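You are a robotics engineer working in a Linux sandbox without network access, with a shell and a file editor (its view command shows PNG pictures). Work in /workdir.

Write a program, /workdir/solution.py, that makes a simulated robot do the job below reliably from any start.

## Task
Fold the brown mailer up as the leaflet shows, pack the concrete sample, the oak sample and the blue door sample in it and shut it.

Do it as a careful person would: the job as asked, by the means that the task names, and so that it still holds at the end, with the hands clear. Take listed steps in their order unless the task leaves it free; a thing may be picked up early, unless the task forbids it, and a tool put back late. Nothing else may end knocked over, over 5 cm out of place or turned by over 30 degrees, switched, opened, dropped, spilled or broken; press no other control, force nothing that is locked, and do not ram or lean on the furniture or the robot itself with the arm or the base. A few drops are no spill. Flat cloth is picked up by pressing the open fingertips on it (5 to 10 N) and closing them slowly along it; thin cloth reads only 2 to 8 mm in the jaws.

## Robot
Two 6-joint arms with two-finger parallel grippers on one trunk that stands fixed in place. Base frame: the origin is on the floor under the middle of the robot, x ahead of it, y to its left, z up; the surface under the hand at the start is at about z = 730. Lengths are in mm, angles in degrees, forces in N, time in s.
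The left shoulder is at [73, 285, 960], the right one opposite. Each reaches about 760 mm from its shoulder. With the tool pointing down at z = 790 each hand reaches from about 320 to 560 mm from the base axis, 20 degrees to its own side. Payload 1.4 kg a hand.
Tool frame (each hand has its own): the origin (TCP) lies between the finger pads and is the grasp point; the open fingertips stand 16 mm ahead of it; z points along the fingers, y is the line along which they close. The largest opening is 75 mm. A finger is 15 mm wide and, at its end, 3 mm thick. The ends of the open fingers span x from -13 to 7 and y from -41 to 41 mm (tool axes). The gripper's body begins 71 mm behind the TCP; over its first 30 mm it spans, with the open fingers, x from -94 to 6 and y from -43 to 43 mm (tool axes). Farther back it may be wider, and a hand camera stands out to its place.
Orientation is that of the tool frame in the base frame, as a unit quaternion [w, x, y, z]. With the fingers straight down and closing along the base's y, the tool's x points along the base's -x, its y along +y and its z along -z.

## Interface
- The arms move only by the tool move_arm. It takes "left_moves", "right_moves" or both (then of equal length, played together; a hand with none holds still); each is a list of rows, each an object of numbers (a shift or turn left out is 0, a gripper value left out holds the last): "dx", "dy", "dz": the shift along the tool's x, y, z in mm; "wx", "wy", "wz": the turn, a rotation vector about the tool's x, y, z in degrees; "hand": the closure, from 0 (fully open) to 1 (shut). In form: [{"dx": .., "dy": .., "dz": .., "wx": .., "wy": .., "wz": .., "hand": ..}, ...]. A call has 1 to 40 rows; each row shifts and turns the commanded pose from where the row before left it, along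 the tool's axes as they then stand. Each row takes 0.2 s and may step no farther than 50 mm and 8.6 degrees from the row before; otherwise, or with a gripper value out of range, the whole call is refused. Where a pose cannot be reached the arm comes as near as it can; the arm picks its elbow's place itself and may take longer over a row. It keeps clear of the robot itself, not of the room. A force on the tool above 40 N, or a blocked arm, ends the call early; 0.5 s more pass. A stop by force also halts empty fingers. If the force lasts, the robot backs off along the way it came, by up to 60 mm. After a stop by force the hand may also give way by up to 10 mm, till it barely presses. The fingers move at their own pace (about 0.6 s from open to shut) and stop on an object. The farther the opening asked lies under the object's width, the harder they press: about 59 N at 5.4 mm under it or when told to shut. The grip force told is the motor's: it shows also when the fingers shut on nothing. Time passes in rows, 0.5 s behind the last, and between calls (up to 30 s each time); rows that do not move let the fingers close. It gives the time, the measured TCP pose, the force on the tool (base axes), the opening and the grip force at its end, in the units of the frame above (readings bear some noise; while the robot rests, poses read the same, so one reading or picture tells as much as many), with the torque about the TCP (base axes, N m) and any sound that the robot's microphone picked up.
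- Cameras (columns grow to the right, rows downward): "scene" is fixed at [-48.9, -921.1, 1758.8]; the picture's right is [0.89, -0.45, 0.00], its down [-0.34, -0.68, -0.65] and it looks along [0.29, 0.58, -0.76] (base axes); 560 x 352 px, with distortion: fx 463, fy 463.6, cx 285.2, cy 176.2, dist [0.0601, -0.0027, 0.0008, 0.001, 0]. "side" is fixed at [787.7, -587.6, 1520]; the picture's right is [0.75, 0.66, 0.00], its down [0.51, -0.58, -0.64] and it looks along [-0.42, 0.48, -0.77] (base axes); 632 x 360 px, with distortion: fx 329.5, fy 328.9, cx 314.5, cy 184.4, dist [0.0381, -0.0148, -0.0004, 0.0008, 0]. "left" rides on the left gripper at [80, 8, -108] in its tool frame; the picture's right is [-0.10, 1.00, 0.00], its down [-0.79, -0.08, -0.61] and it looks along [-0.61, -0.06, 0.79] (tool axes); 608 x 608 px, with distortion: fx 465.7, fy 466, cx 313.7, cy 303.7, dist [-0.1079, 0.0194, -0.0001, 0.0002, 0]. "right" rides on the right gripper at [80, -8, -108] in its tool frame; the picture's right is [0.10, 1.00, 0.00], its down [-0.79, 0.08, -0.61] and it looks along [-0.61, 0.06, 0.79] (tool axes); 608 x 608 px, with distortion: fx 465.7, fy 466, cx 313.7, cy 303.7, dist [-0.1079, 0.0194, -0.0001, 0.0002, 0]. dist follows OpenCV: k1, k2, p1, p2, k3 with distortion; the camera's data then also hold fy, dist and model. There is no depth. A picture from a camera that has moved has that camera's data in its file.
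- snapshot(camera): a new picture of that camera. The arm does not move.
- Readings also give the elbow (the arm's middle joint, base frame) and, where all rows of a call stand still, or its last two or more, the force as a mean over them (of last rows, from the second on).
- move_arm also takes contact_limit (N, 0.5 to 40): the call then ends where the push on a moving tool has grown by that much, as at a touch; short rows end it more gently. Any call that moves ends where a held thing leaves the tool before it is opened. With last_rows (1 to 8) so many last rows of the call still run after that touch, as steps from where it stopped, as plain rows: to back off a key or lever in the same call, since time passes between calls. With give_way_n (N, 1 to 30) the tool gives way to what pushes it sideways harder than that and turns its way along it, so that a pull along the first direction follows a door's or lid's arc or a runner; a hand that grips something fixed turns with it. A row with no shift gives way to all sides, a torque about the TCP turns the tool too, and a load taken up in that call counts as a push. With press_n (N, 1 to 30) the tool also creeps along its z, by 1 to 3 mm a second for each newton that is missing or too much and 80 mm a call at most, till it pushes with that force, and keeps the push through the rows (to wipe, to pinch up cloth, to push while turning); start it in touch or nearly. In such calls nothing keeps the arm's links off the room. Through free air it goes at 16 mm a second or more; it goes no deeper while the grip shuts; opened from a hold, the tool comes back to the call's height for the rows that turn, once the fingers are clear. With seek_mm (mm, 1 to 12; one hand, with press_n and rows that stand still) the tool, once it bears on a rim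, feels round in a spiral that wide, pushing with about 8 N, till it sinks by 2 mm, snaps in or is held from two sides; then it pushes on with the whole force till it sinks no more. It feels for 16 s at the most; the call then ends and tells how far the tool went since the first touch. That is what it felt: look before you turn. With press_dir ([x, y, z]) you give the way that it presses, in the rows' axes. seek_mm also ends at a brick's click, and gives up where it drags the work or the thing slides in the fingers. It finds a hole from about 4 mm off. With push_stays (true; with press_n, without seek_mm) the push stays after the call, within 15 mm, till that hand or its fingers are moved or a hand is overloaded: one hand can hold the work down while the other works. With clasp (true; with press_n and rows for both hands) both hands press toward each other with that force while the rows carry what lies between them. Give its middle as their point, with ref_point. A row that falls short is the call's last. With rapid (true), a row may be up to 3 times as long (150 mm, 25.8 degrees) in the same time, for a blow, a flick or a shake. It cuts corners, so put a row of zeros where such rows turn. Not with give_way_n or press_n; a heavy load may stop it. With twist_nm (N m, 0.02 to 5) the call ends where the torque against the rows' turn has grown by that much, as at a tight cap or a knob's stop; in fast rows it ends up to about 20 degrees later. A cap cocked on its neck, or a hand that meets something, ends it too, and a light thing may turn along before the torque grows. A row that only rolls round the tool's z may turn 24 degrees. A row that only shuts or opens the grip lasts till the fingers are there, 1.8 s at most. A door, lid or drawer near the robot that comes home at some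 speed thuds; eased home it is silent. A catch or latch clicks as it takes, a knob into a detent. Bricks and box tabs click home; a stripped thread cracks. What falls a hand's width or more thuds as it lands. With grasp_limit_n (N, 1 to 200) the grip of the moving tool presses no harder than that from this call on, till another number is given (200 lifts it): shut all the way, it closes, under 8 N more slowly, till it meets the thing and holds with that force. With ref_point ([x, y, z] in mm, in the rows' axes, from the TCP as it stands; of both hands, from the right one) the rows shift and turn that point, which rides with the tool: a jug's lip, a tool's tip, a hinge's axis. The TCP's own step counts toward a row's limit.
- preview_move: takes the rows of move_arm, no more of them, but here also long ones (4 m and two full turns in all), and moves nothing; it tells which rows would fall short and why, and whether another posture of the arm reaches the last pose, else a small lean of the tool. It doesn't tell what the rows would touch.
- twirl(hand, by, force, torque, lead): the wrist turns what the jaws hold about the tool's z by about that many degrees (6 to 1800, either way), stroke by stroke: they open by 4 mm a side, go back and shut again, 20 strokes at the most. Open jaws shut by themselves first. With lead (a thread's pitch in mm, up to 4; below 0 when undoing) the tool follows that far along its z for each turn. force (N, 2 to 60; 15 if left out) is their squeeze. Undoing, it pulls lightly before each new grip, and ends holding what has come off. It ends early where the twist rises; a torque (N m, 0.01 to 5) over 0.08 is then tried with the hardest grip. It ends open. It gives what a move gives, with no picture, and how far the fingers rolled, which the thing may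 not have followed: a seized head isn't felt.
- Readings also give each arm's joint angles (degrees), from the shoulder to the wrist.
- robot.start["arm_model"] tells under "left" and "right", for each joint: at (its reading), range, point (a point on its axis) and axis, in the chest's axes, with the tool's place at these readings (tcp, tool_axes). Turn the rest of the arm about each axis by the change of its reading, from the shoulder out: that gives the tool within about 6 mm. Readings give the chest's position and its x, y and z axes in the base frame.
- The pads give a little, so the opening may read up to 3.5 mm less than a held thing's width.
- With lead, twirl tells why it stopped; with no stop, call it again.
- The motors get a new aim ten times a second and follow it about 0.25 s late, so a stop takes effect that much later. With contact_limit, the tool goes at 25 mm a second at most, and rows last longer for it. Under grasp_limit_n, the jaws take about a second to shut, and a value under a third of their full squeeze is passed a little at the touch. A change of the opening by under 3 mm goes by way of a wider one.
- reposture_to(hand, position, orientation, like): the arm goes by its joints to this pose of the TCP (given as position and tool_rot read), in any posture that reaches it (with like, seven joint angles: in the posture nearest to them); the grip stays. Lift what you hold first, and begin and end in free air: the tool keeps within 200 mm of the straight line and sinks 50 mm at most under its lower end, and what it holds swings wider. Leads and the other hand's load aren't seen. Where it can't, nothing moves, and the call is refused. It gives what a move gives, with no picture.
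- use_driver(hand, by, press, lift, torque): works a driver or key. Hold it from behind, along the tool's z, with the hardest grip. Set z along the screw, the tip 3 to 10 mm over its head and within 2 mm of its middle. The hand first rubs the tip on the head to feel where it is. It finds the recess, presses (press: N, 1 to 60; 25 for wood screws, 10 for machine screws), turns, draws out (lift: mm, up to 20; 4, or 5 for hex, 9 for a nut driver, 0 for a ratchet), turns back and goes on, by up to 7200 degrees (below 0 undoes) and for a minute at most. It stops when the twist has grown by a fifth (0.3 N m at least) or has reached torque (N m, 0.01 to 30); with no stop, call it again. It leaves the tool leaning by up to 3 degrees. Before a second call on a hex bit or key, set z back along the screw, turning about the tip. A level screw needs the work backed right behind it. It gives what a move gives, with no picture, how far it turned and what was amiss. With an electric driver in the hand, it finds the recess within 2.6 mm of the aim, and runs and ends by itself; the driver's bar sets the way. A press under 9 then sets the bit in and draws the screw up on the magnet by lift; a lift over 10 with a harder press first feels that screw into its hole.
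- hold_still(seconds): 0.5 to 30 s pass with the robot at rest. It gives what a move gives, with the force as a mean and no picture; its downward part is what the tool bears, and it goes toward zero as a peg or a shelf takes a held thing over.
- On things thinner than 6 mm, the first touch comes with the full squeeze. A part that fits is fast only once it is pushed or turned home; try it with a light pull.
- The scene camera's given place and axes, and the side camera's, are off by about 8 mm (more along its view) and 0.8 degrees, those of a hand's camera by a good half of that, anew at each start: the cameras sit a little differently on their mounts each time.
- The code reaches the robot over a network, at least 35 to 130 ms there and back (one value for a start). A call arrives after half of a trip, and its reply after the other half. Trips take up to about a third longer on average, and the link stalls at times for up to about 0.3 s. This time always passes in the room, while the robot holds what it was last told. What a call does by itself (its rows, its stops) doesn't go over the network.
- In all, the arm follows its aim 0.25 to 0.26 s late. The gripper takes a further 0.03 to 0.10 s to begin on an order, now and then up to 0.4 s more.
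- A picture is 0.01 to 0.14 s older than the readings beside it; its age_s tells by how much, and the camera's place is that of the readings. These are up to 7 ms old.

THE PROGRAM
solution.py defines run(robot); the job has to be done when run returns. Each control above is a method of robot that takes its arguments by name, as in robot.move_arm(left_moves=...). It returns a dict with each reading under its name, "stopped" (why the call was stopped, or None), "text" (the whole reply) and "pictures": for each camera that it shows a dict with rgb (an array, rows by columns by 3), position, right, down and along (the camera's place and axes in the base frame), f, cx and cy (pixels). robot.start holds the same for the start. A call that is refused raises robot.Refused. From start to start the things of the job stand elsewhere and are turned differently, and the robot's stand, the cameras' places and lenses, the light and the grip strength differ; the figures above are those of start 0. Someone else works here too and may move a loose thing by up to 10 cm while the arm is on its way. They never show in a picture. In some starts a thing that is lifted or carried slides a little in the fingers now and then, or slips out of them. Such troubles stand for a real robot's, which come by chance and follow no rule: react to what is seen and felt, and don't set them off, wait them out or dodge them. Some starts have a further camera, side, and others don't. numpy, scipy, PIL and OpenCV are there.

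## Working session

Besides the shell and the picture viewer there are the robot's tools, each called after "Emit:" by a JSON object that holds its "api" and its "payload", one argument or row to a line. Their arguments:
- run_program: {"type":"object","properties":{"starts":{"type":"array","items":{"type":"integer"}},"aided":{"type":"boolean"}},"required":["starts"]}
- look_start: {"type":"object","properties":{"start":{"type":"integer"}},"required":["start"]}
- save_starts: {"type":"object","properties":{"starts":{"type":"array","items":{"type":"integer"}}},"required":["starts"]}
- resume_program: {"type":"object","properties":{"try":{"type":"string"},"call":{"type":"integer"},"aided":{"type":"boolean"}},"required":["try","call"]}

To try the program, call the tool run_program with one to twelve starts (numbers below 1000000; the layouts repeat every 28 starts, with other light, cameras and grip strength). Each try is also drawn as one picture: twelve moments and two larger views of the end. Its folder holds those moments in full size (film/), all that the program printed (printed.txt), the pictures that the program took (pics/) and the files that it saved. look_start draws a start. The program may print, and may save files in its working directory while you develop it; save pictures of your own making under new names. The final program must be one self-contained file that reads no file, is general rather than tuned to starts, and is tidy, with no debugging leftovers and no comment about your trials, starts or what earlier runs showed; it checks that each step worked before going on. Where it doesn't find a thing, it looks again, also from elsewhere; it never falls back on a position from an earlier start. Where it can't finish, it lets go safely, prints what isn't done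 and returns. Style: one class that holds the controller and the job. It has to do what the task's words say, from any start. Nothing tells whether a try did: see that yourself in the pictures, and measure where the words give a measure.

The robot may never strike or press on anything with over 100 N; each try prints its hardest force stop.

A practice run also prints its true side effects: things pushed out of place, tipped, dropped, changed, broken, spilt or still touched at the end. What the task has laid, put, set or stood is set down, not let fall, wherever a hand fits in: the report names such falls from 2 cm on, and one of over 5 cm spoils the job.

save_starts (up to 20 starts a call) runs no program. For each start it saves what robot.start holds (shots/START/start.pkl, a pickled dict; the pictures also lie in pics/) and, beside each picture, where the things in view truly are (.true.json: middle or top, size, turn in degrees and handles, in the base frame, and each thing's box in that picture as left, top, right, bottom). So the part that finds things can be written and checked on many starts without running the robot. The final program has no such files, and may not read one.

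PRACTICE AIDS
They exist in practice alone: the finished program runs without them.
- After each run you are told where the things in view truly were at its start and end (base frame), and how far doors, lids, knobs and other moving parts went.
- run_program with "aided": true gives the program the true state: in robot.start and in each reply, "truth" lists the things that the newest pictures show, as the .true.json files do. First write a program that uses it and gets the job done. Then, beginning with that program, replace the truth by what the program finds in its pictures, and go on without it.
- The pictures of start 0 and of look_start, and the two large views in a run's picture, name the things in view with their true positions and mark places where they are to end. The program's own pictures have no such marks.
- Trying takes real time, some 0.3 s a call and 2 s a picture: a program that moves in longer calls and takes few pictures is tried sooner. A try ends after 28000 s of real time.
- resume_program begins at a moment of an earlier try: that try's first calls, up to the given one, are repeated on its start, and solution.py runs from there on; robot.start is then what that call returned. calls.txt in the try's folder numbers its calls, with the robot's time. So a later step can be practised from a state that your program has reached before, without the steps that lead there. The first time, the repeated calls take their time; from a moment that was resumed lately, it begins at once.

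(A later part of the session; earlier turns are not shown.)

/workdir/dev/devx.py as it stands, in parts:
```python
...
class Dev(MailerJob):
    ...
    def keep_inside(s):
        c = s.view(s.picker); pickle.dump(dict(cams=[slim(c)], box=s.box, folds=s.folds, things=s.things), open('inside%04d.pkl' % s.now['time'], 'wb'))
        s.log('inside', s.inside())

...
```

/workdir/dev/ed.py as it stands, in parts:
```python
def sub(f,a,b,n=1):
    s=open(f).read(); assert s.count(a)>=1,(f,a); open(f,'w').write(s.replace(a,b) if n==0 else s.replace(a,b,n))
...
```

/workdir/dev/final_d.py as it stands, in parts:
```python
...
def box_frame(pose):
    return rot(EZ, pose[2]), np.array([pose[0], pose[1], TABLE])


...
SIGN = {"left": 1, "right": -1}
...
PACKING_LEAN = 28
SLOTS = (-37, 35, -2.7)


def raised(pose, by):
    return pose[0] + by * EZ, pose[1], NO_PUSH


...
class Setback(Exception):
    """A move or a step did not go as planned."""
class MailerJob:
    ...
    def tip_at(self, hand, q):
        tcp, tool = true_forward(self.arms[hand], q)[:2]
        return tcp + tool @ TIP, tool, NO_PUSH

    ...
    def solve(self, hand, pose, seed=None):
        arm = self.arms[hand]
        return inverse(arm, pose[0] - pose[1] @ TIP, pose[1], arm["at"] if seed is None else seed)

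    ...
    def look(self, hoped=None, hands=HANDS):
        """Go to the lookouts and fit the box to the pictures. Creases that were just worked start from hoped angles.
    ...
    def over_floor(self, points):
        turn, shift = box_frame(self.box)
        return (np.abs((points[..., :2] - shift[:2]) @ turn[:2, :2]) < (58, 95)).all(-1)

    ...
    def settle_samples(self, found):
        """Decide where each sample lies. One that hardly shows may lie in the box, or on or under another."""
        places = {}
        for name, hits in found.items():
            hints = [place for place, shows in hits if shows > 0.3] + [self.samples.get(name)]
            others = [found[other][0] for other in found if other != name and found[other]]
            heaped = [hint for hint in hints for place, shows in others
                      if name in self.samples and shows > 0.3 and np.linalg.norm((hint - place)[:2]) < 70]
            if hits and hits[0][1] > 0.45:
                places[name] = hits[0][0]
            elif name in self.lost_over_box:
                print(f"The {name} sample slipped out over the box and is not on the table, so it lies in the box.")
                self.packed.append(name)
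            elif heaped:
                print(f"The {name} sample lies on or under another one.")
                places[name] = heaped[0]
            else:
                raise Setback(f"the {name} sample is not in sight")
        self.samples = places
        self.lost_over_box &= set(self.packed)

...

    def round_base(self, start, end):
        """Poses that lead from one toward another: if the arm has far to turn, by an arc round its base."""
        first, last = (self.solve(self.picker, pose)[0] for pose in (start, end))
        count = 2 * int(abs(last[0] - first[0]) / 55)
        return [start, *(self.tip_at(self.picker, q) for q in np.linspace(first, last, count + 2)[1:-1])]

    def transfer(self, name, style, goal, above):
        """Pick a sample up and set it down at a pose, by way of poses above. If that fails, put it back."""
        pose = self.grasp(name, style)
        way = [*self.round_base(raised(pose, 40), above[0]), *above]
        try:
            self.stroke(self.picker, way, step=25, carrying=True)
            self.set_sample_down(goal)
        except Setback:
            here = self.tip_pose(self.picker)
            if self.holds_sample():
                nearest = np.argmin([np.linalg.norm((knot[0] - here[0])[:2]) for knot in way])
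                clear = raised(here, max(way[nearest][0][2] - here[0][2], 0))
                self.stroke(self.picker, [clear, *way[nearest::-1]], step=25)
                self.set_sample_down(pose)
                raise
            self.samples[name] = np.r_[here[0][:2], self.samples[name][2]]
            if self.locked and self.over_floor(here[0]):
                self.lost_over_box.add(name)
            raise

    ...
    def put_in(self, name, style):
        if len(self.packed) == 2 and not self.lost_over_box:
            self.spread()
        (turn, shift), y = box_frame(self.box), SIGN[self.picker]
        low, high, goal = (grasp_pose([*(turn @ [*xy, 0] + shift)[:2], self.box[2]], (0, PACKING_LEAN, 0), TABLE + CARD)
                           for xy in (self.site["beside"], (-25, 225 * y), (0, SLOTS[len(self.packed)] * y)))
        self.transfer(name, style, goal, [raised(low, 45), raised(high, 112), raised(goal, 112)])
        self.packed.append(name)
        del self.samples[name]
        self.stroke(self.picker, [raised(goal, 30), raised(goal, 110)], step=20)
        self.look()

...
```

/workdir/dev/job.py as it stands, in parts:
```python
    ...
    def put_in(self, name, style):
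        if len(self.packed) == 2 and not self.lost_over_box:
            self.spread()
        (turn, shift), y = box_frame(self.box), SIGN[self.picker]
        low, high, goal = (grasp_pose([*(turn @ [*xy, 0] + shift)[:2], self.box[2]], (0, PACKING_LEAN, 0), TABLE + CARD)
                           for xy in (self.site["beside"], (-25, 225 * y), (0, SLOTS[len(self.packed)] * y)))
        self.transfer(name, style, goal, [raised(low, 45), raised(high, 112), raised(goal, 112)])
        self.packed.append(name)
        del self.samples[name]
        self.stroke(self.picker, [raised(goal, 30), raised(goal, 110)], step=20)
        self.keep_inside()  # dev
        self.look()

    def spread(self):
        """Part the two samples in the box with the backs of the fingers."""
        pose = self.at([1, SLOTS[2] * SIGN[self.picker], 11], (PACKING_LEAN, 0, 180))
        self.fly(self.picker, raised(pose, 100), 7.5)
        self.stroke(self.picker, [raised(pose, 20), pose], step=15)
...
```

```bash
cd /workdir/dev; cat > e.py <<'EOF'
from ed import sub
sub('job.py','''    def round_base(self, start, end):
        """Poses that lead from one toward another: if the arm has far to turn, by an arc round its base."""
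        first, last = (self.solve(self.picker, pose)[0] for pose in (start, end))
        count = 2 * int(abs(last[0] - first[0]) / 55)
        return [start, *(self.tip_at(self.picker, q) for q in np.linspace(first, last, count + 2)[1:-1])]
''','''    def way_toward(self, start, end):
        """Poses that lead from one toward another.

        They first lead sideways out past the open box's wings and, if the arm has far to turn, round its base."""
        way, (turn, shift) = [start], box_frame(self.box)
        outward = SIGN[self.picker] * turn[:, 1]
        within = PAST_WINGS - (start[0] - shift) @ outward
        if self.locked and within > 3:
            way.append((start[0] + within * outward, *start[1:]))
        first, last = (self.solve(self.picker, pose)[0] for pose in (way[-1], end))
        count = 2 * int(abs(last[0] - first[0]) / 55)
        return way + [self.tip_at(self.picker, q) for q in np.linspace(first, last, count + 2)[1:-1]]
''')
sub('job.py','way = [*self.round_base(raised(pose, 40), above[0]), *above]','way = self.way_toward(raised(pose, 40), above[0]) + above')
sub('job.py','for xy in (self.site["beside"], (-25, 225 * y), (0, SLOTS[len(self.packed)] * y)))','for xy in (self.site["beside"], (-25, PAST_WINGS * y), (0, SLOTS[len(self.packed)] * y)))')
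sub('job.py','''        self.keep_inside()  # dev
        self.look()

    def spread''','''        self.keep_inside()  # dev
        self.look()
        if not self.over_floor(goal[0]):
            self.lost_over_box.add(self.packed.pop())
            raise Setback(f"the box moved while the {name} sample went in")

    def spread''')
sub('job.py','sample slipped out over the box and is not on the table','sample left the hand over the box and is not on the table')
sub('plan.py','''SLOTS = (-37, 35, -2.7)
''','''SLOTS = (-37, 35, -2.7)
# How far to the side of the open box's middle a carried sample passes the wings of its lid.
PAST_WINGS = 225
''')
EOF
python e.py; grep -n round_base core.py model.py see.py plan.py ctl.py job.py devx.py; python dry.py 25 3; python build.py final; awk 'length>120' ../solution.py; diff final_d.py ../solution.py
```

```text
start 25
aside blue [454.  40.  11.] 56 (0, 28, 0) [456. 210. -13.] aside oak [318.  38. -32.] 30 (0, 14, 0) [552. 190. -13.] s3/21 s19/19 s17/17 The mailer is folded, packed and shut.
789 s sim 9 s cpu
start 3
aside blue [530. 110.  33.] 43 (0, 28, 0) [360. 210. -17.] aside concrete [453. 296. 268.] 16 (180, 28, 0) [ 456.  210. -193.] aside oak [617. 293. -86.] 10 (180, 14, -9) [ 576.  180. -193.] s8/8 s28/47 s21/21 The mailer is folded, packed and shut.
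811 s sim 10 s cpu
691a692,693
> # How far to the side of the open box's middle a carried sample passes the wings of its lid.
> PAST_WINGS = 225
1556c1558
<                 print(f"The {name} sample slipped out over the box and is not on the table, so it lies in the box.")
---
>                 print(f"The {name} sample left the hand over the box and is not on the table, so it lies in the box.")
1682,1684c1684,1693
<     def round_base(self, start, end):
<         """Poses that lead from one toward another: if the arm has far to turn, by an arc round its base."""
<         first, last = (self.solve(self.picker, pose)[0] for pose in (start, end))
---
>     def way_toward(self, start, end):
>         """Poses that lead from one toward another.
> 
>         They first lead sideways out past the open box's wings and, if the arm has far to turn, round its base."""
>         way, (turn, shift) = [start], box_frame(self.box)
>         outward = SIGN[self.picker] * turn[:, 1]
>         within = PAST_WINGS - (start[0] - shift) @ outward
>         if self.locked and within > 3:
>             way.append((start[0] + within * outward, *start[1:]))
>         first, last = (self.solve(self.picker, pose)[0] for pose in (way[-1], end))
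1686c1695
<         return [start, *(self.tip_at(self.picker, q) for q in np.linspace(first, last, count + 2)[1:-1])]
---
>         return way + [self.tip_at(self.picker, q) for q in np.linspace(first, last, count + 2)[1:-1]]
1691c1700
<         way = [*self.round_base(raised(pose, 40), above[0]), *above]
---
>         way = self.way_toward(raised(pose, 40), above[0]) + above
1800c1809
<                            for xy in (self.site["beside"], (-25, 225 * y), (0, SLOTS[len(self.packed)] * y)))
---
>                            for xy in (self.site["beside"], (-25, PAST_WINGS * y), (0, SLOTS[len(self.packed)] * y)))
1805a1815,1817
>         if not self.over_floor(goal[0]):
>             self.lost_over_box.add(self.packed.pop())
>             raise Setback(f"the box moved while the {name} sample went in")
```

```bash
cd /workdir/dev; cp ../solution.py final_e.py; for f in core model see plan ctl job; do cp $f.py ${f}_v12.py; done
```

```text
(no output)
```

Emit:
{"api": "run_program", "payload": {
  "starts": [182,189,190,191,192,193,194,195,196,197,198,199]
}}

```text
start 182: the program ran to its end; ended at 1068 s after 594 calls; force stops 0; side effects: none; picture: runs/093_start182/film.png
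truly, at the start (base frame, mm): brown mailer middle [370.0, -131.0, 731.0], turned -122.0 degrees; concrete sample middle [257.0, 238.0, 738.0], turned -25.0 degrees; brown mailer inside top [373.0, -133.0, 733.0], turned -122.0 degrees; oak sample middle [258.0, 79.0, 738.0], turned 138.0 degrees; blue door sample middle [491.0, 213.0, 738.0], turned 165.0 degrees; brown mailer front wall middle [287.0, -78.0, 731.0], turned to 0.0 degrees (shut 90.0, open 0.0); brown mailer left front ear middle [356.0, 29.0, 731.0], turned to -0.0 degrees (shut 90.0, open 0.0); brown mailer left outer wall middle [445.0, -12.0, 731.0], turned to 0.0 degrees (shut 90.0, open 0.0); brown mailer right front ear middle [220.0, -187.0, 731.0], turned to -0.0 degrees (shut 90.0, open 0.0); brown mailer back wall middle [453.0, -183.0, 731.0], turned to -0.0 degrees (shut 90.0, open 0.0); brown mailer right outer wall middle [295.0, -249.0, 731.0], turned to 0.0 degrees (shut 90.0, open 0.0); brown mailer left wall top middle [466.0, 21.0, 731.0], turned to 0.0 degrees (shut 90.0, open 0.0); brown mailer left inner wall middle [487.0, 55.0, 731.0], turned to 0.0 degrees (shut 90.0, open 0.0); brown mailer left back ear middle [520.0, -74.0, 731.0], turned to 0.0 degrees (shut 90.0, open 0.0); brown mailer right wall top middle [274.0, -283.0, 731.0], turned to 0.0 degrees (shut 90.0, open 0.0); brown mailer right back ear middle [383.0, -290.0, 731.0], turned to 0.0 degrees (shut 90.0, open 0.0)
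truly, at the end (base frame, mm): brown mailer middle [387.0, -41.0, 731.0], turned -91.0 degrees; concrete sample middle [385.0, -100.0, 741.0], turned -86.0 degrees; brown mailer inside top [391.0, -41.0, 733.0], turned -91.0 degrees; oak sample middle [384.0, 19.0, 741.0], turned -95.0 degrees; blue door sample middle [384.0, -41.0, 741.0], turned 89.0 degrees; brown mailer left wall top middle [388.0, 59.0, 805.0], turned to 81.7 degrees (shut 90.0, open 0.0); brown mailer left front ear middle [352.0, 59.0, 768.0], turned to 89.5 degrees (shut 90.0, open 0.0); brown mailer left lid wing middle [389.0, 51.0, 775.0], turned to 89.2 degrees (shut 90.0, open 0.0); brown mailer right wall top middle [386.0, -141.0, 805.0], turned to 84.0 degrees (shut 90.0, open 0.0); brown mailer left outer wall middle [388.0, 62.0, 768.0], turned to 89.7 degrees (shut 90.0, open 0.0); brown mailer left inner wall middle [388.0, 55.0, 770.0], turned to 97.7 degrees (shut 90.0, open 0.0); brown mailer lid middle [387.0, -41.0, 802.0], turned to 91.2 degrees (shut 90.0, open 0.0); brown mailer left back ear middle [421.0, 59.0, 766.0], turned to 89.6 degrees (shut 90.0, open 0.0); brown mailer right front ear middle [350.0, -141.0, 768.0], turned to 89.5 degrees (shut 90.0, open 0.0); brown mailer front wall middle [323.0, -40.0, 768.0], turned to 86.5 degrees (shut 90.0, open 0.0); brown mailer tuck flap middle [328.0, -40.0, 767.0], turned to 88.4 degrees (shut 90.0, open 0.0)
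truly, parts that move: brown mailer front wall turns from 90 (shut) to 0 (open) degrees: 0 at the start, -0.1 to 145.3 on the way, 86.5 at the end; brown mailer left front ear turns from 90 (shut) to 0 (open) degrees: -0 at the start, -24 to 148.5 on the way, 89.5 at the end; brown mailer left outer wall turns from 90 (shut) to 0 (open) degrees: 0 at the start, -0.1 to 90.3 on the way, 89.7 at the end; brown mailer right front ear turns from 90 (shut) to 0 (open) degrees: -0 at the start, -24 to 150.1 on the way, 89.5 at the end; brown mailer back wall turns from 90 (shut) to 0 (open) degrees: -0 at the start, -0 to 91.1 on the way, 91 at the end; brown mailer right outer wall turns from 90 (shut) to 0 (open) degrees: 0 at the start, -0.1 to 90.3 on the way, 89.7 at the end; brown mailer left wall top turns from 90 (shut) to 0 (open) degrees: 0 at the start, -0.9 to 98.1 on the way, 81.7 at the end; brown mailer left inner wall turns from 90 (shut) to 0 (open) degrees: 0 at the start, 0 to 111.1 on the way, 97.7 at the end
The mailer is folded, packed and shut.

start 189: the program ran to its end; ended at 1082 s after 619 calls; force stops 0; side effects: none; picture: runs/093_start189/film.png
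truly, at the start (base frame, mm): brown mailer middle [475.0, -92.0, 731.0], turned -134.0 degrees; concrete sample middle [354.0, 264.0, 738.0], turned -168.0 degrees; brown mailer inside top [478.0, -94.0, 733.0], turned -134.0 degrees; oak sample middle [621.0, 198.0, 738.0], turned -32.0 degrees; blue door sample middle [478.0, 176.0, 738.0], turned -69.0 degrees; brown mailer right front ear middle [317.0, -115.0, 731.0], turned to -0.0 degrees (shut 90.0, open 0.0); brown mailer right outer wall middle [377.0, -192.0, 731.0], turned to -0.0 degrees (shut 90.0, open 0.0); brown mailer right wall top middle [349.0, -220.0, 731.0], turned to 0.0 degrees (shut 90.0, open 0.0); brown mailer front wall middle [405.0, -23.0, 731.0], turned to 0.0 degrees (shut 90.0, open 0.0); brown mailer right inner wall middle [322.0, -248.0, 731.0], turned to 0.0 degrees (shut 90.0, open 0.0); brown mailer right back ear middle [455.0, -251.0, 731.0], turned to 0.0 degrees (shut 90.0, open 0.0); spout bush middle [350.0, 425.0, 747.0], turned -90.0 degrees; brown mailer back wall middle [545.0, -160.0, 731.0], turned to -0.0 degrees (shut 90.0, open 0.0); brown mailer left front ear middle [495.0, 67.0, 731.0], turned to -0.0 degrees (shut 90.0, open 0.0); spout trim ring middle [420.0, 425.0, 736.0], turned -90.0 degrees; soap nozzle middle [511.0, 411.0, 742.0], turned 80.0 degrees
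truly, at the end (base frame, mm): brown mailer middle [394.0, -42.0, 731.0], turned -89.0 degrees; concrete sample middle [395.0, -104.0, 741.0], turned -84.0 degrees; brown mailer inside top [398.0, -42.0, 733.0], turned -89.0 degrees; oak sample middle [390.0, 17.0, 741.0], turned -92.0 degrees; blue door sample middle [392.0, -44.0, 741.0], turned -89.0 degrees; brown mailer left wall top middle [392.0, 58.0, 805.0], turned to 82.2 degrees (shut 90.0, open 0.0); brown mailer left front ear middle [356.0, 57.0, 768.0], turned to 89.5 degrees (shut 90.0, open 0.0); brown mailer right wall top middle [396.0, -142.0, 805.0], turned to 83.5 degrees (shut 90.0, open 0.0); brown mailer left lid wing middle [394.0, 49.0, 775.0], turned to 91.5 degrees (shut 90.0, open 0.0); brown mailer left outer wall middle [392.0, 61.0, 768.0], turned to 89.7 degrees (shut 90.0, open 0.0); brown mailer left inner wall middle [392.0, 54.0, 769.0], turned to 97.1 degrees (shut 90.0, open 0.0); brown mailer lid middle [394.0, -42.0, 802.0], turned to 91.2 degrees (shut 90.0, open 0.0); brown mailer right front ear middle [360.0, -143.0, 768.0], turned to 89.5 degrees (shut 90.0, open 0.0); brown mailer left back ear middle [425.0, 59.0, 766.0], turned to 89.6 degrees (shut 90.0, open 0.0); brown mailer front wall middle [330.0, -43.0, 768.0], turned to 86.1 degrees (shut 90.0, open 0.0); brown mailer right outer wall middle [396.0, -146.0, 768.0], turned to 89.7 degrees (shut 90.0, open 0.0)
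truly, parts that move: brown mailer right front ear turns from 90 (shut) to 0 (open) degrees: -0 at the start, -27.9 to 152.7 on the way, 89.5 at the end; brown mailer right outer wall turns from 90 (shut) to 0 (open) degrees: -0 at the start, -0.7 to 90.3 on the way, 89.7 at the end; brown mailer right wall top turns from 90 (shut) to 0 (open) degrees: 0 at the start, -0.1 to 98.8 on the way, 83.5 at the end; brown mailer front wall turns from 90 (shut) to 0 (open) degrees: 0 at the start, 0 to 147.1 on the way, 86.1 at the end; brown mailer right inner wall turns from 90 (shut) to 0 (open) degrees: 0 at the start, 0 to 110.6 on the way, 95.9 at the end; brown mailer right back ear turns from 90 (shut) to 0 (open) degrees: 0 at the start, -1.3 to 152.1 on the way, 89.6 at the end; brown mailer back wall turns from 90 (shut) to 0 (open) degrees: -0 at the start, -0 to 91.1 on the way, 91 at the end; brown mailer left front ear turns from 90 (shut) to 0 (open) degrees: -0 at the start, -27.9 to 144.6 on the way, 89.5 at the end
While I tried to move the samples out of the blank's way: stopped in row 8 (left hand): the held thing left the tool; the commanded pose is now the measured one
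The mailer is folded, packed and shut.

start 190: the program ran to its end; ended at 1142 s after 646 calls; force stops 0; side effects: none; picture: runs/093_start190/film.png
truly, at the start (base frame, mm): brown mailer middle [412.0, -156.0, 731.0], turned -141.0 degrees; concrete sample middle [260.0, 51.0, 738.0], turned -126.0 degrees; brown mailer inside top [415.0, -160.0, 733.0], turned -141.0 degrees; oak sample middle [255.0, 200.0, 738.0], turned -137.0 degrees; blue door sample middle [487.0, 205.0, 738.0], turned 34.0 degrees; brown mailer front wall middle [350.0, -81.0, 731.0], turned to 0.0 degrees (shut 90.0, open 0.0); brown mailer right front ear middle [252.0, -162.0, 731.0], turned to -0.0 degrees (shut 90.0, open 0.0); brown mailer right outer wall middle [304.0, -245.0, 731.0], turned to 0.0 degrees (shut 90.0, open 0.0); brown mailer back wall middle [474.0, -233.0, 731.0], turned to -0.0 degrees (shut 90.0, open 0.0); brown mailer right wall top middle [273.0, -270.0, 731.0], turned to 0.0 degrees (shut 90.0, open 0.0); brown mailer left front ear middle [450.0, -1.0, 731.0], turned to -0.0 degrees (shut 90.0, open 0.0); brown mailer left outer wall middle [521.0, -68.0, 731.0], turned to 0.0 degrees (shut 90.0, open 0.0); brown mailer right back ear middle [374.0, -312.0, 731.0], turned to 0.0 degrees (shut 90.0, open 0.0); brown mailer right inner wall middle [242.0, -295.0, 731.0], turned to 0.0 degrees (shut 90.0, open 0.0); brown mailer left back ear middle [572.0, -151.0, 731.0], turned to 0.0 degrees (shut 90.0, open 0.0); brown mailer left wall top middle [552.0, -43.0, 731.0], turned to 0.0 degrees (shut 90.0, open 0.0)
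truly, at the end (base frame, mm): brown mailer middle [393.0, -44.0, 731.0], turned -90.0 degrees; concrete sample middle [394.0, -103.0, 741.0], turned -85.0 degrees; brown mailer inside top [397.0, -44.0, 733.0], turned -90.0 degrees; oak sample middle [388.0, 16.0, 741.0], turned -95.0 degrees; blue door sample middle [389.0, -44.0, 741.0], turned 90.0 degrees; brown mailer left wall top middle [392.0, 56.0, 805.0], turned to 81.9 degrees (shut 90.0, open 0.0); brown mailer left front ear middle [356.0, 56.0, 769.0], turned to 89.5 degrees (shut 90.0, open 0.0); brown mailer right wall top middle [393.0, -145.0, 805.0], turned to 84.1 degrees (shut 90.0, open 0.0); brown mailer left lid wing middle [394.0, 48.0, 775.0], turned to 89.2 degrees (shut 90.0, open 0.0); brown mailer left outer wall middle [392.0, 59.0, 768.0], turned to 89.7 degrees (shut 90.0, open 0.0); brown mailer left inner wall middle [392.0, 52.0, 769.0], turned to 97.5 degrees (shut 90.0, open 0.0); brown mailer lid middle [393.0, -44.0, 802.0], turned to 91.2 degrees (shut 90.0, open 0.0); brown mailer right front ear middle [356.0, -145.0, 769.0], turned to 89.5 degrees (shut 90.0, open 0.0); swivel spout middle [409.0, 387.0, 842.0], turned 50.0 degrees; brown mailer left back ear middle [426.0, 56.0, 766.0], turned to 89.6 degrees (shut 90.0, open 0.0); brown mailer right outer wall middle [393.0, -148.0, 768.0], turned to 89.7 degrees (shut 90.0, open 0.0)
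truly, parts that move: brown mailer front wall turns from 90 (shut) to 0 (open) degrees: 0 at the start, -0.1 to 144.6 on the way, 85.9 at the end; brown mailer right front ear turns from 90 (shut) to 0 (open) degrees: -0 at the start, -22 to 150.9 on the way, 89.5 at the end; brown mailer right outer wall turns from 90 (shut) to 0 (open) degrees: 0 at the start, -0.1 to 90.4 on the way, 89.7 at the end; brown mailer back wall turns from 90 (shut) to 0 (open) degrees: -0 at the start, -0 to 91.1 on the way, 91 at the end; brown mailer right wall top turns from 90 (shut) to 0 (open) degrees: 0 at the start, 0 to 97.3 on the way, 84.1 at the end; brown mailer left front ear turns from 90 (shut) to 0 (open) degrees: -0 at the start, -22 to 145.8 on the way, 89.5 at the end; brown mailer left outer wall turns from 90 (shut) to 0 (open) degrees: 0 at the start, -0.1 to 90.3 on the way, 89.7 at the end; brown mailer right back ear turns from 90 (shut) to 0 (open) degrees: 0 at the start, -1.2 to 153.3 on the way, 89.6 at the end
While I tried to pack the samples: stopped in row 7 (left hand): the held thing left the tool; the commanded pose is now the measured one
While I tried to pack the samples: stopped in row 7 (left hand): the held thing left the tool; the commanded pose is now the measured one
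The mailer is folded, packed and shut.

start 191: the program ran to its end; ended at 1122 s after 654 calls; force stops 0; side effects: none; picture: runs/093_start191/film.png
truly, at the start (base frame, mm): brown mailer middle [404.0, -186.0, 731.0], turned -155.0 degrees; concrete sample middle [251.0, 102.0, 738.0], turned -29.0 degrees; brown mailer inside top [406.0, -190.0, 733.0], turned -155.0 degrees; oak sample middle [550.0, 175.0, 738.0], turned -23.0 degrees; blue door sample middle [396.0, 81.0, 738.0], turned -168.0 degrees; brown mailer right front ear middle [248.0, -153.0, 731.0], turned to -0.0 degrees (shut 90.0, open 0.0); brown mailer front wall middle [363.0, -97.0, 731.0], turned to 0.0 degrees (shut 90.0, open 0.0); brown mailer right outer wall middle [278.0, -245.0, 731.0], turned to -0.0 degrees (shut 90.0, open 0.0); brown mailer right wall top middle [242.0, -262.0, 731.0], turned to 0.0 degrees (shut 90.0, open 0.0); swivel spout middle [459.0, 337.0, 842.0], turned 50.0 degrees; spout bush middle [250.0, 275.0, 747.0], turned -90.0 degrees; spout trim ring middle [320.0, 275.0, 736.0], turned -90.0 degrees; soap nozzle middle [411.0, 261.0, 742.0], turned 80.0 degrees; brown mailer right inner wall middle [206.0, -279.0, 731.0], turned to 0.0 degrees (shut 90.0, open 0.0); brown mailer right back ear middle [330.0, -328.0, 731.0], turned to 0.0 degrees (shut 90.0, open 0.0); brown mailer back wall middle [446.0, -275.0, 731.0], turned to -0.0 degrees (shut 90.0, open 0.0)
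truly, at the end (base frame, mm): brown mailer middle [398.0, -44.0, 731.0], turned -90.0 degrees; concrete sample middle [400.0, -98.0, 741.0], turned 93.0 degrees; brown mailer inside top [402.0, -44.0, 733.0], turned -90.0 degrees; oak sample middle [403.0, 21.0, 741.0], turned -94.0 degrees; blue door sample middle [400.0, -37.0, 741.0], turned -92.0 degrees; brown mailer left wall top middle [399.0, 56.0, 805.0], turned to 83.2 degrees (shut 90.0, open 0.0); brown mailer left front ear middle [362.0, 56.0, 768.0], turned to 89.5 degrees (shut 90.0, open 0.0); brown mailer right wall top middle [397.0, -144.0, 805.0], turned to 84.1 degrees (shut 90.0, open 0.0); brown mailer left lid wing middle [400.0, 48.0, 775.0], turned to 89.2 degrees (shut 90.0, open 0.0); swivel spout middle [459.0, 337.0, 842.0], turned 50.0 degrees; brown mailer left outer wall middle [399.0, 60.0, 768.0], turned to 89.7 degrees (shut 90.0, open 0.0); brown mailer left inner wall middle [398.0, 52.0, 769.0], turned to 96.2 degrees (shut 90.0, open 0.0); spout bush middle [250.0, 275.0, 747.0], turned -90.0 degrees; brown mailer right front ear middle [361.0, -144.0, 768.0], turned to 89.5 degrees (shut 90.0, open 0.0); brown mailer lid middle [398.0, -44.0, 802.0], turned to 91.2 degrees (shut 90.0, open 0.0); brown mailer left back ear middle [432.0, 56.0, 766.0], turned to 89.6 degrees (shut 90.0, open 0.0)
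truly, parts that move: brown mailer right front ear turns from 90 (shut) to 0 (open) degrees: -0 at the start, -25.1 to 150 on the way, 89.5 at the end; brown mailer front wall turns from 90 (shut) to 0 (open) degrees: 0 at the start, -0.1 to 145.7 on the way, 86.3 at the end; brown mailer right outer wall turns from 90 (shut) to 0 (open) degrees: -0 at the start, -0.1 to 90.3 on the way, 89.6 at the end; brown mailer right wall top turns from 90 (shut) to 0 (open) degrees: 0 at the start, -0.1 to 98.7 on the way, 84.1 at the end; brown mailer right inner wall turns from 90 (shut) to 0 (open) degrees: 0 at the start, -0.1 to 111.5 on the way, 95.4 at the end; brown mailer right back ear turns from 90 (shut) to 0 (open) degrees: 0 at the start, -1.2 to 152.4 on the way, 89.6 at the end; brown mailer back wall turns from 90 (shut) to 0 (open) degrees: -0 at the start, -0 to 91.1 on the way, 91 at the end; brown mailer left front ear turns from 90 (shut) to 0 (open) degrees: -0 at the start, -25.1 to 148.2 on the way, 89.5 at the end
While I tried to pack the samples: stopped in row 17 (left hand): the held thing left the tool; the commanded pose is now the measured one
The mailer is folded, packed and shut.

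start 192: the program ran to its end; ended at 1087 s after 607 calls; force stops 0; side effects: none; picture: runs/093_start192/film.png
truly, at the start (base frame, mm): brown mailer middle [351.0, -189.0, 731.0], turned -125.0 degrees; concrete sample middle [359.0, 166.0, 738.0], turned 85.0 degrees; brown mailer inside top [354.0, -191.0, 733.0], turned -125.0 degrees; oak sample middle [511.0, 124.0, 738.0], turned -42.0 degrees; blue door sample middle [333.0, 278.0, 738.0], turned -90.0 degrees; brown mailer front wall middle [271.0, -132.0, 731.0], turned to 0.0 degrees (shut 90.0, open 0.0); brown mailer back wall middle [431.0, -245.0, 731.0], turned to -0.0 degrees (shut 90.0, open 0.0); brown mailer right outer wall middle [270.0, -303.0, 731.0], turned to -0.0 degrees (shut 90.0, open 0.0); brown mailer left outer wall middle [432.0, -74.0, 731.0], turned to 0.0 degrees (shut 90.0, open 0.0); brown mailer right front ear middle [199.0, -237.0, 731.0], turned to -0.0 degrees (shut 90.0, open 0.0); brown mailer left front ear middle [346.0, -29.0, 731.0], turned to -0.0 degrees (shut 90.0, open 0.0); brown mailer right back ear middle [356.0, -349.0, 731.0], turned to 0.0 degrees (shut 90.0, open 0.0); brown mailer left back ear middle [504.0, -140.0, 731.0], turned to 0.0 degrees (shut 90.0, open 0.0); brown mailer right wall top middle [247.0, -335.0, 731.0], turned to 0.0 degrees (shut 90.0, open 0.0); brown mailer left wall top middle [455.0, -42.0, 731.0], turned to 0.0 degrees (shut 90.0, open 0.0); brown mailer lid middle [510.0, -301.0, 731.0], turned to -0.0 degrees (shut 90.0, open 0.0)
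truly, at the end (base frame, mm): brown mailer middle [392.0, -40.0, 731.0], turned -89.0 degrees; concrete sample middle [389.0, -98.0, 741.0], turned 93.0 degrees; brown mailer inside top [396.0, -40.0, 733.0], turned -89.0 degrees; oak sample middle [387.0, 20.0, 741.0], turned -93.0 degrees; blue door sample middle [385.0, -40.0, 741.0], turned -90.0 degrees; brown mailer left wall top middle [391.0, 60.0, 805.0], turned to 82.1 degrees (shut 90.0, open 0.0); brown mailer left front ear middle [355.0, 60.0, 768.0], turned to 89.5 degrees (shut 90.0, open 0.0); brown mailer left lid wing middle [392.0, 53.0, 775.0], turned to 89.2 degrees (shut 90.0, open 0.0); brown mailer right wall top middle [393.0, -140.0, 805.0], turned to 84.2 degrees (shut 90.0, open 0.0); brown mailer left outer wall middle [391.0, 64.0, 768.0], turned to 89.7 degrees (shut 90.0, open 0.0); brown mailer left inner wall middle [391.0, 57.0, 769.0], turned to 97.3 degrees (shut 90.0, open 0.0); brown mailer lid middle [392.0, -40.0, 802.0], turned to 91.2 degrees (shut 90.0, open 0.0); brown mailer left back ear middle [424.0, 61.0, 766.0], turned to 89.6 degrees (shut 90.0, open 0.0); brown mailer right front ear middle [357.0, -140.0, 768.0], turned to 89.5 degrees (shut 90.0, open 0.0); brown mailer front wall middle [328.0, -40.0, 768.0], turned to 86.5 degrees (shut 90.0, open 0.0); brown mailer tuck flap middle [333.0, -40.0, 767.0], turned to 88.4 degrees (shut 90.0, open 0.0)
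truly, parts that move: brown mailer front wall turns from 90 (shut) to 0 (open) degrees: 0 at the start, 0 to 145.9 on the way, 86.5 at the end; brown mailer back wall turns from 90 (shut) to 0 (open) degrees: -0 at the start, -0.1 to 91.1 on the way, 91 at the end; brown mailer right outer wall turns from 90 (shut) to 0 (open) degrees: -0 at the start, -0.1 to 90.4 on the way, 89.7 at the end; brown mailer left outer wall turns from 90 (shut) to 0 (open) degrees: 0 at the start, -0.1 to 90.3 on the way, 89.7 at the end; brown mailer right front ear turns from 90 (shut) to 0 (open) degrees: -0 at the start, -25.8 to 149 on the way, 89.5 at the end; brown mailer left front ear turns from 90 (shut) to 0 (open) degrees: -0 at the start, -25.8 to 146 on the way, 89.5 at the end; brown mailer right back ear turns from 90 (shut) to 0 (open) degrees: 0 at the start, -1.2 to 155.2 on the way, 89.6 at the end; brown mailer left back ear turns from 90 (shut) to 0 (open) degrees: 0 at the start, -3.5 to 151.7 on the way, 89.6 at the end
The mailer is folded, packed and shut.

start 193: the program ran to its end; ended at 1046 s after 602 calls; force stops 0; side effects: none; picture: runs/093_start193/film.png
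truly, at the start (base frame, mm): brown mailer middle [409.0, -272.0, 731.0], turned -156.0 degrees; concrete sample middle [289.0, 223.0, 738.0], turned 34.0 degrees; brown mailer inside top [410.0, -276.0, 733.0], turned -156.0 degrees; oak sample middle [318.0, 38.0, 738.0], turned -122.0 degrees; blue door sample middle [454.0, 40.0, 738.0], turned -79.0 degrees; brown mailer back wall middle [448.0, -362.0, 731.0], turned to -0.0 degrees (shut 90.0, open 0.0); brown mailer right outer wall middle [281.0, -329.0, 731.0], turned to -0.0 degrees (shut 90.0, open 0.0); brown mailer front wall middle [369.0, -183.0, 731.0], turned to 0.0 degrees (shut 90.0, open 0.0); brown mailer right back ear middle [331.0, -413.0, 731.0], turned to 0.0 degrees (shut 90.0, open 0.0); brown mailer right front ear middle [253.0, -236.0, 731.0], turned to -0.0 degrees (shut 90.0, open 0.0); brown mailer right wall top middle [244.0, -346.0, 731.0], turned to 0.0 degrees (shut 90.0, open 0.0); brown mailer left outer wall middle [536.0, -216.0, 731.0], turned to 0.0 degrees (shut 90.0, open 0.0); brown mailer left back ear middle [564.0, -309.0, 731.0], turned to 0.0 degrees (shut 90.0, open 0.0); brown mailer right inner wall middle [208.0, -361.0, 731.0], turned to 0.0 degrees (shut 90.0, open 0.0); brown mailer lid middle [487.0, -450.0, 731.0], turned to -0.0 degrees (shut 90.0, open 0.0); brown mailer left front ear middle [486.0, -132.0, 731.0], turned to -0.0 degrees (shut 90.0, open 0.0)
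truly, at the end (base frame, mm): brown mailer middle [392.0, -36.0, 731.0], turned -91.0 degrees; concrete sample middle [386.0, -98.0, 741.0], turned 90.0 degrees; brown mailer inside top [396.0, -36.0, 733.0], turned -91.0 degrees; oak sample middle [395.0, 22.0, 741.0], turned -96.0 degrees; blue door sample middle [390.0, -38.0, 741.0], turned -92.0 degrees; brown mailer left wall top middle [394.0, 64.0, 805.0], turned to 82.7 degrees (shut 90.0, open 0.0); brown mailer left front ear middle [358.0, 65.0, 768.0], turned to 89.5 degrees (shut 90.0, open 0.0); brown mailer left lid wing middle [395.0, 56.0, 775.0], turned to 89.2 degrees (shut 90.0, open 0.0); brown mailer right wall top middle [389.0, -136.0, 805.0], turned to 83.0 degrees (shut 90.0, open 0.0); brown mailer left outer wall middle [394.0, 68.0, 768.0], turned to 89.7 degrees (shut 90.0, open 0.0); brown mailer left inner wall middle [394.0, 60.0, 769.0], turned to 96.7 degrees (shut 90.0, open 0.0); brown mailer lid middle [392.0, -36.0, 802.0], turned to 91.2 degrees (shut 90.0, open 0.0); brown mailer left back ear middle [427.0, 63.0, 766.0], turned to 89.6 degrees (shut 90.0, open 0.0); brown mailer front wall middle [328.0, -34.0, 768.0], turned to 86.8 degrees (shut 90.0, open 0.0); brown mailer right front ear middle [353.0, -135.0, 768.0], turned to 89.5 degrees (shut 90.0, open 0.0); brown mailer tuck flap middle [333.0, -34.0, 767.0], turned to 88.4 degrees (shut 90.0, open 0.0)
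truly, parts that move: brown mailer back wall turns from 90 (shut) to 0 (open) degrees: -0 at the start, -0.1 to 91.1 on the way, 91 at the end; brown mailer right outer wall turns from 90 (shut) to 0 (open) degrees: -0 at the start, -0.1 to 90.3 on the way, 89.6 at the end; brown mailer front wall turns from 90 (shut) to 0 (open) degrees: 0 at the start, 0 to 145.6 on the way, 86.8 at the end; brown mailer right back ear turns from 90 (shut) to 0 (open) degrees: 0 at the start, -1.2 to 154 on the way, 89.6 at the end; brown mailer right front ear turns from 90 (shut) to 0 (open) degrees: -0 at the start, -24.9 to 150.1 on the way, 89.5 at the end; brown mailer right wall top turns from 90 (shut) to 0 (open) degrees: 0 at the start, -0.1 to 95.8 on the way, 83 at the end; brown mailer left outer wall turns from 90 (shut) to 0 (open) degrees: 0 at the start, -0.3 to 90.3 on the way, 89.7 at the end; brown mailer left back ear turns from 90 (shut) to 0 (open) degrees: 0 at the start, -2.9 to 155.7 on the way, 89.6 at the end
The mailer is folded, packed and shut.

start 194: the program ran to its end; ended at 1052 s after 601 calls; force stops 0; side effects: none; picture: runs/093_start194/film.png
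truly, at the start (base frame, mm): brown mailer middle [552.0, -143.0, 731.0], turned 121.0 degrees; concrete sample middle [390.0, 152.0, 738.0], turned 87.0 degrees; brown mailer inside top [548.0, -145.0, 733.0], turned 121.0 degrees; oak sample middle [463.0, 336.0, 738.0], turned 80.0 degrees; blue door sample middle [572.0, 264.0, 738.0], turned 74.0 degrees; brown mailer right lid wing middle [324.0, -139.0, 731.0], turned to 0.0 degrees (shut 90.0, open 0.0); brown mailer right back ear middle [404.0, -82.0, 731.0], turned to 0.0 degrees (shut 90.0, open 0.0); brown mailer lid middle [385.0, -242.0, 731.0], turned to 0.0 degrees (shut 90.0, open 0.0); brown mailer right inner wall middle [440.0, 46.0, 731.0], turned to 0.0 degrees (shut 90.0, open 0.0); brown mailer back wall middle [467.0, -193.0, 731.0], turned to -0.0 degrees (shut 90.0, open 0.0); brown mailer tuck flap middle [305.0, -289.0, 731.0], turned to -0.0 degrees (shut 90.0, open 0.0); brown mailer right outer wall middle [481.0, -22.0, 731.0], turned to 0.0 degrees (shut 90.0, open 0.0); brown mailer right wall top middle [460.0, 12.0, 731.0], turned to 0.0 degrees (shut 90.0, open 0.0); spout bush middle [350.0, 425.0, 747.0], turned -90.0 degrees; brown mailer left lid wing middle [445.0, -345.0, 731.0], turned to 0.0 degrees (shut 90.0, open 0.0); brown mailer right front ear middle [570.0, 16.0, 731.0], turned to -0.0 degrees (shut 90.0, open 0.0)
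truly, at the end (base frame, mm): brown mailer middle [392.0, -43.0, 731.0], turned -88.0 degrees; concrete sample middle [392.0, -104.0, 741.0], turned 96.0 degrees; brown mailer inside top [396.0, -43.0, 733.0], turned -88.0 degrees; oak sample middle [391.0, 19.0, 741.0], turned 86.0 degrees; blue door sample middle [392.0, -44.0, 741.0], turned 91.0 degrees; brown mailer left wall top middle [389.0, 57.0, 805.0], turned to 82.6 degrees (shut 90.0, open 0.0); brown mailer left front ear middle [353.0, 56.0, 768.0], turned to 89.5 degrees (shut 90.0, open 0.0); brown mailer right wall top middle [394.0, -143.0, 805.0], turned to 83.8 degrees (shut 90.0, open 0.0); brown mailer left lid wing middle [390.0, 49.0, 775.0], turned to 90.2 degrees (shut 90.0, open 0.0); brown mailer left outer wall middle [389.0, 60.0, 768.0], turned to 89.7 degrees (shut 90.0, open 0.0); brown mailer left inner wall middle [389.0, 53.0, 769.0], turned to 96.7 degrees (shut 90.0, open 0.0); brown mailer lid middle [392.0, -43.0, 802.0], turned to 91.2 degrees (shut 90.0, open 0.0); brown mailer right front ear middle [358.0, -144.0, 768.0], turned to 89.5 degrees (shut 90.0, open 0.0); brown mailer left back ear middle [422.0, 58.0, 766.0], turned to 89.6 degrees (shut 90.0, open 0.0); brown mailer front wall middle [328.0, -45.0, 768.0], turned to 86.3 degrees (shut 90.0, open 0.0); brown mailer tuck flap middle [333.0, -45.0, 767.0], turned to 88.4 degrees (shut 90.0, open 0.0)
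truly, parts that move: brown mailer right lid wing turns from 90 (shut) to 0 (open) degrees: 0 at the start, 0 to 172 on the way, 91.3 at the end; brown mailer right back ear turns from 90 (shut) to 0 (open) degrees: 0 at the start, -1.2 to 155 on the way, 89.6 at the end; brown mailer lid turns from 90 (shut) to 0 (open) degrees: 0 at the start, -20.6 to 91.2 on the way, 91.2 at the end; brown mailer right inner wall turns from 90 (shut) to 0 (open) degrees: 0 at the start, 0 to 110.8 on the way, 95.6 at the end; brown mailer back wall turns from 90 (shut) to 0 (open) degrees: -0 at the start, -0.1 to 91.1 on the way, 91 at the end; brown mailer tuck flap turns from 90 (shut) to 0 (open) degrees: -0 at the start, -0 to 121.2 on the way, 88.4 at the end; brown mailer right outer wall turns from 90 (shut) to 0 (open) degrees: 0 at the start, -0.5 to 90.3 on the way, 89.6 at the end; brown mailer right wall top turns from 90 (shut) to 0 (open) degrees: 0 at the start, -0.3 to 98.2 on the way, 83.8 at the end
While I tried to pack the samples: the fingers missed the blue sample
The mailer is folded, packed and shut.

start 195: the program ran to its end; ended at 1193 s after 638 calls; force stops 0; side effects: none; picture: runs/093_start195/film.png
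truly, at the start (base frame, mm): brown mailer middle [351.0, -55.0, 731.0], turned -109.0 degrees; concrete sample middle [277.0, 188.0, 738.0], turned 74.0 degrees; brown mailer inside top [355.0, -57.0, 733.0], turned -109.0 degrees; oak sample middle [433.0, 278.0, 738.0], turned 119.0 degrees; blue door sample middle [617.0, 131.0, 738.0], turned 152.0 degrees; brown mailer front wall middle [259.0, -24.0, 731.0], turned to 0.0 degrees (shut 90.0, open 0.0); brown mailer left front ear middle [301.0, 97.0, 731.0], turned to -0.0 degrees (shut 90.0, open 0.0); brown mailer right front ear middle [219.0, -145.0, 731.0], turned to -0.0 degrees (shut 90.0, open 0.0); brown mailer left outer wall middle [396.0, 77.0, 731.0], turned to 0.0 degrees (shut 90.0, open 0.0); brown mailer right outer wall middle [306.0, -188.0, 731.0], turned to -0.0 degrees (shut 90.0, open 0.0); brown mailer left wall top middle [409.0, 115.0, 731.0], turned to 0.0 degrees (shut 90.0, open 0.0); brown mailer left inner wall middle [422.0, 152.0, 731.0], turned to 0.0 degrees (shut 90.0, open 0.0); brown mailer back wall middle [444.0, -87.0, 731.0], turned to -0.0 degrees (shut 90.0, open 0.0); brown mailer right wall top middle [294.0, -226.0, 731.0], turned to 0.0 degrees (shut 90.0, open 0.0); spout bush middle [250.0, 375.0, 747.0], turned -90.0 degrees; brown mailer left back ear middle [484.0, 35.0, 731.0], turned to 0.0 degrees (shut 90.0, open 0.0)
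truly, at the end (base frame, mm): brown mailer middle [395.0, -36.0, 731.0], turned -90.0 degrees; concrete sample middle [395.0, -96.0, 741.0], turned 96.0 degrees; brown mailer inside top [399.0, -36.0, 733.0], turned -90.0 degrees; oak sample middle [390.0, 26.0, 741.0], turned 86.0 degrees; blue door sample middle [390.0, -36.0, 741.0], turned 90.0 degrees; brown mailer left wall top middle [394.0, 64.0, 805.0], turned to 83.3 degrees (shut 90.0, open 0.0); brown mailer left front ear middle [358.0, 64.0, 768.0], turned to 89.5 degrees (shut 90.0, open 0.0); brown mailer left lid wing middle [395.0, 56.0, 775.0], turned to 90.0 degrees (shut 90.0, open 0.0); brown mailer left outer wall middle [394.0, 68.0, 768.0], turned to 89.7 degrees (shut 90.0, open 0.0); brown mailer left inner wall middle [394.0, 61.0, 769.0], turned to 96.1 degrees (shut 90.0, open 0.0); brown mailer right wall top middle [395.0, -136.0, 805.0], turned to 84.8 degrees (shut 90.0, open 0.0); brown mailer lid middle [395.0, -36.0, 802.0], turned to 91.2 degrees (shut 90.0, open 0.0); brown mailer left back ear middle [427.0, 64.0, 766.0], turned to 89.6 degrees (shut 90.0, open 0.0); brown mailer front wall middle [331.0, -36.0, 768.0], turned to 86.2 degrees (shut 90.0, open 0.0); brown mailer tuck flap middle [336.0, -36.0, 767.0], turned to 88.4 degrees (shut 90.0, open 0.0); brown mailer right front ear middle [359.0, -136.0, 768.0], turned to 89.5 degrees (shut 90.0, open 0.0)
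truly, parts that move: brown mailer front wall turns from 90 (shut) to 0 (open) degrees: 0 at the start, -0.1 to 147 on the way, 86.2 at the end; brown mailer left front ear turns from 90 (shut) to 0 (open) degrees: -0 at the start, -27.9 to 148.3 on the way, 89.5 at the end; brown mailer right front ear turns from 90 (shut) to 0 (open) degrees: -0 at the start, -27.9 to 151.4 on the way, 89.5 at the end; brown mailer left outer wall turns from 90 (shut) to 0 (open) degrees: 0 at the start, -0.4 to 90.3 on the way, 89.7 at the end; brown mailer right outer wall turns from 90 (shut) to 0 (open) degrees: -0 at the start, -0.1 to 90.3 on the way, 89.6 at the end; brown mailer left wall top turns from 90 (shut) to 0 (open) degrees: 0 at the start, -0.8 to 98.3 on the way, 83.3 at the end; brown mailer left inner wall turns from 90 (shut) to 0 (open) degrees: 0 at the start, 0 to 112.1 on the way, 96.1 at the end; brown mailer back wall turns from 90 (shut) to 0 (open) degrees: -0 at the start, -0.1 to 91.1 on the way, 91 at the end
While I tried to move the samples out of the blank's way: the blue sample is not where it was
The mailer is folded, packed and shut.

start 196: the program ran to its end; ended at 1126 s after 637 calls; force stops 1, the hardest at 40 N; side effects: none; picture: runs/093_start196/film.png
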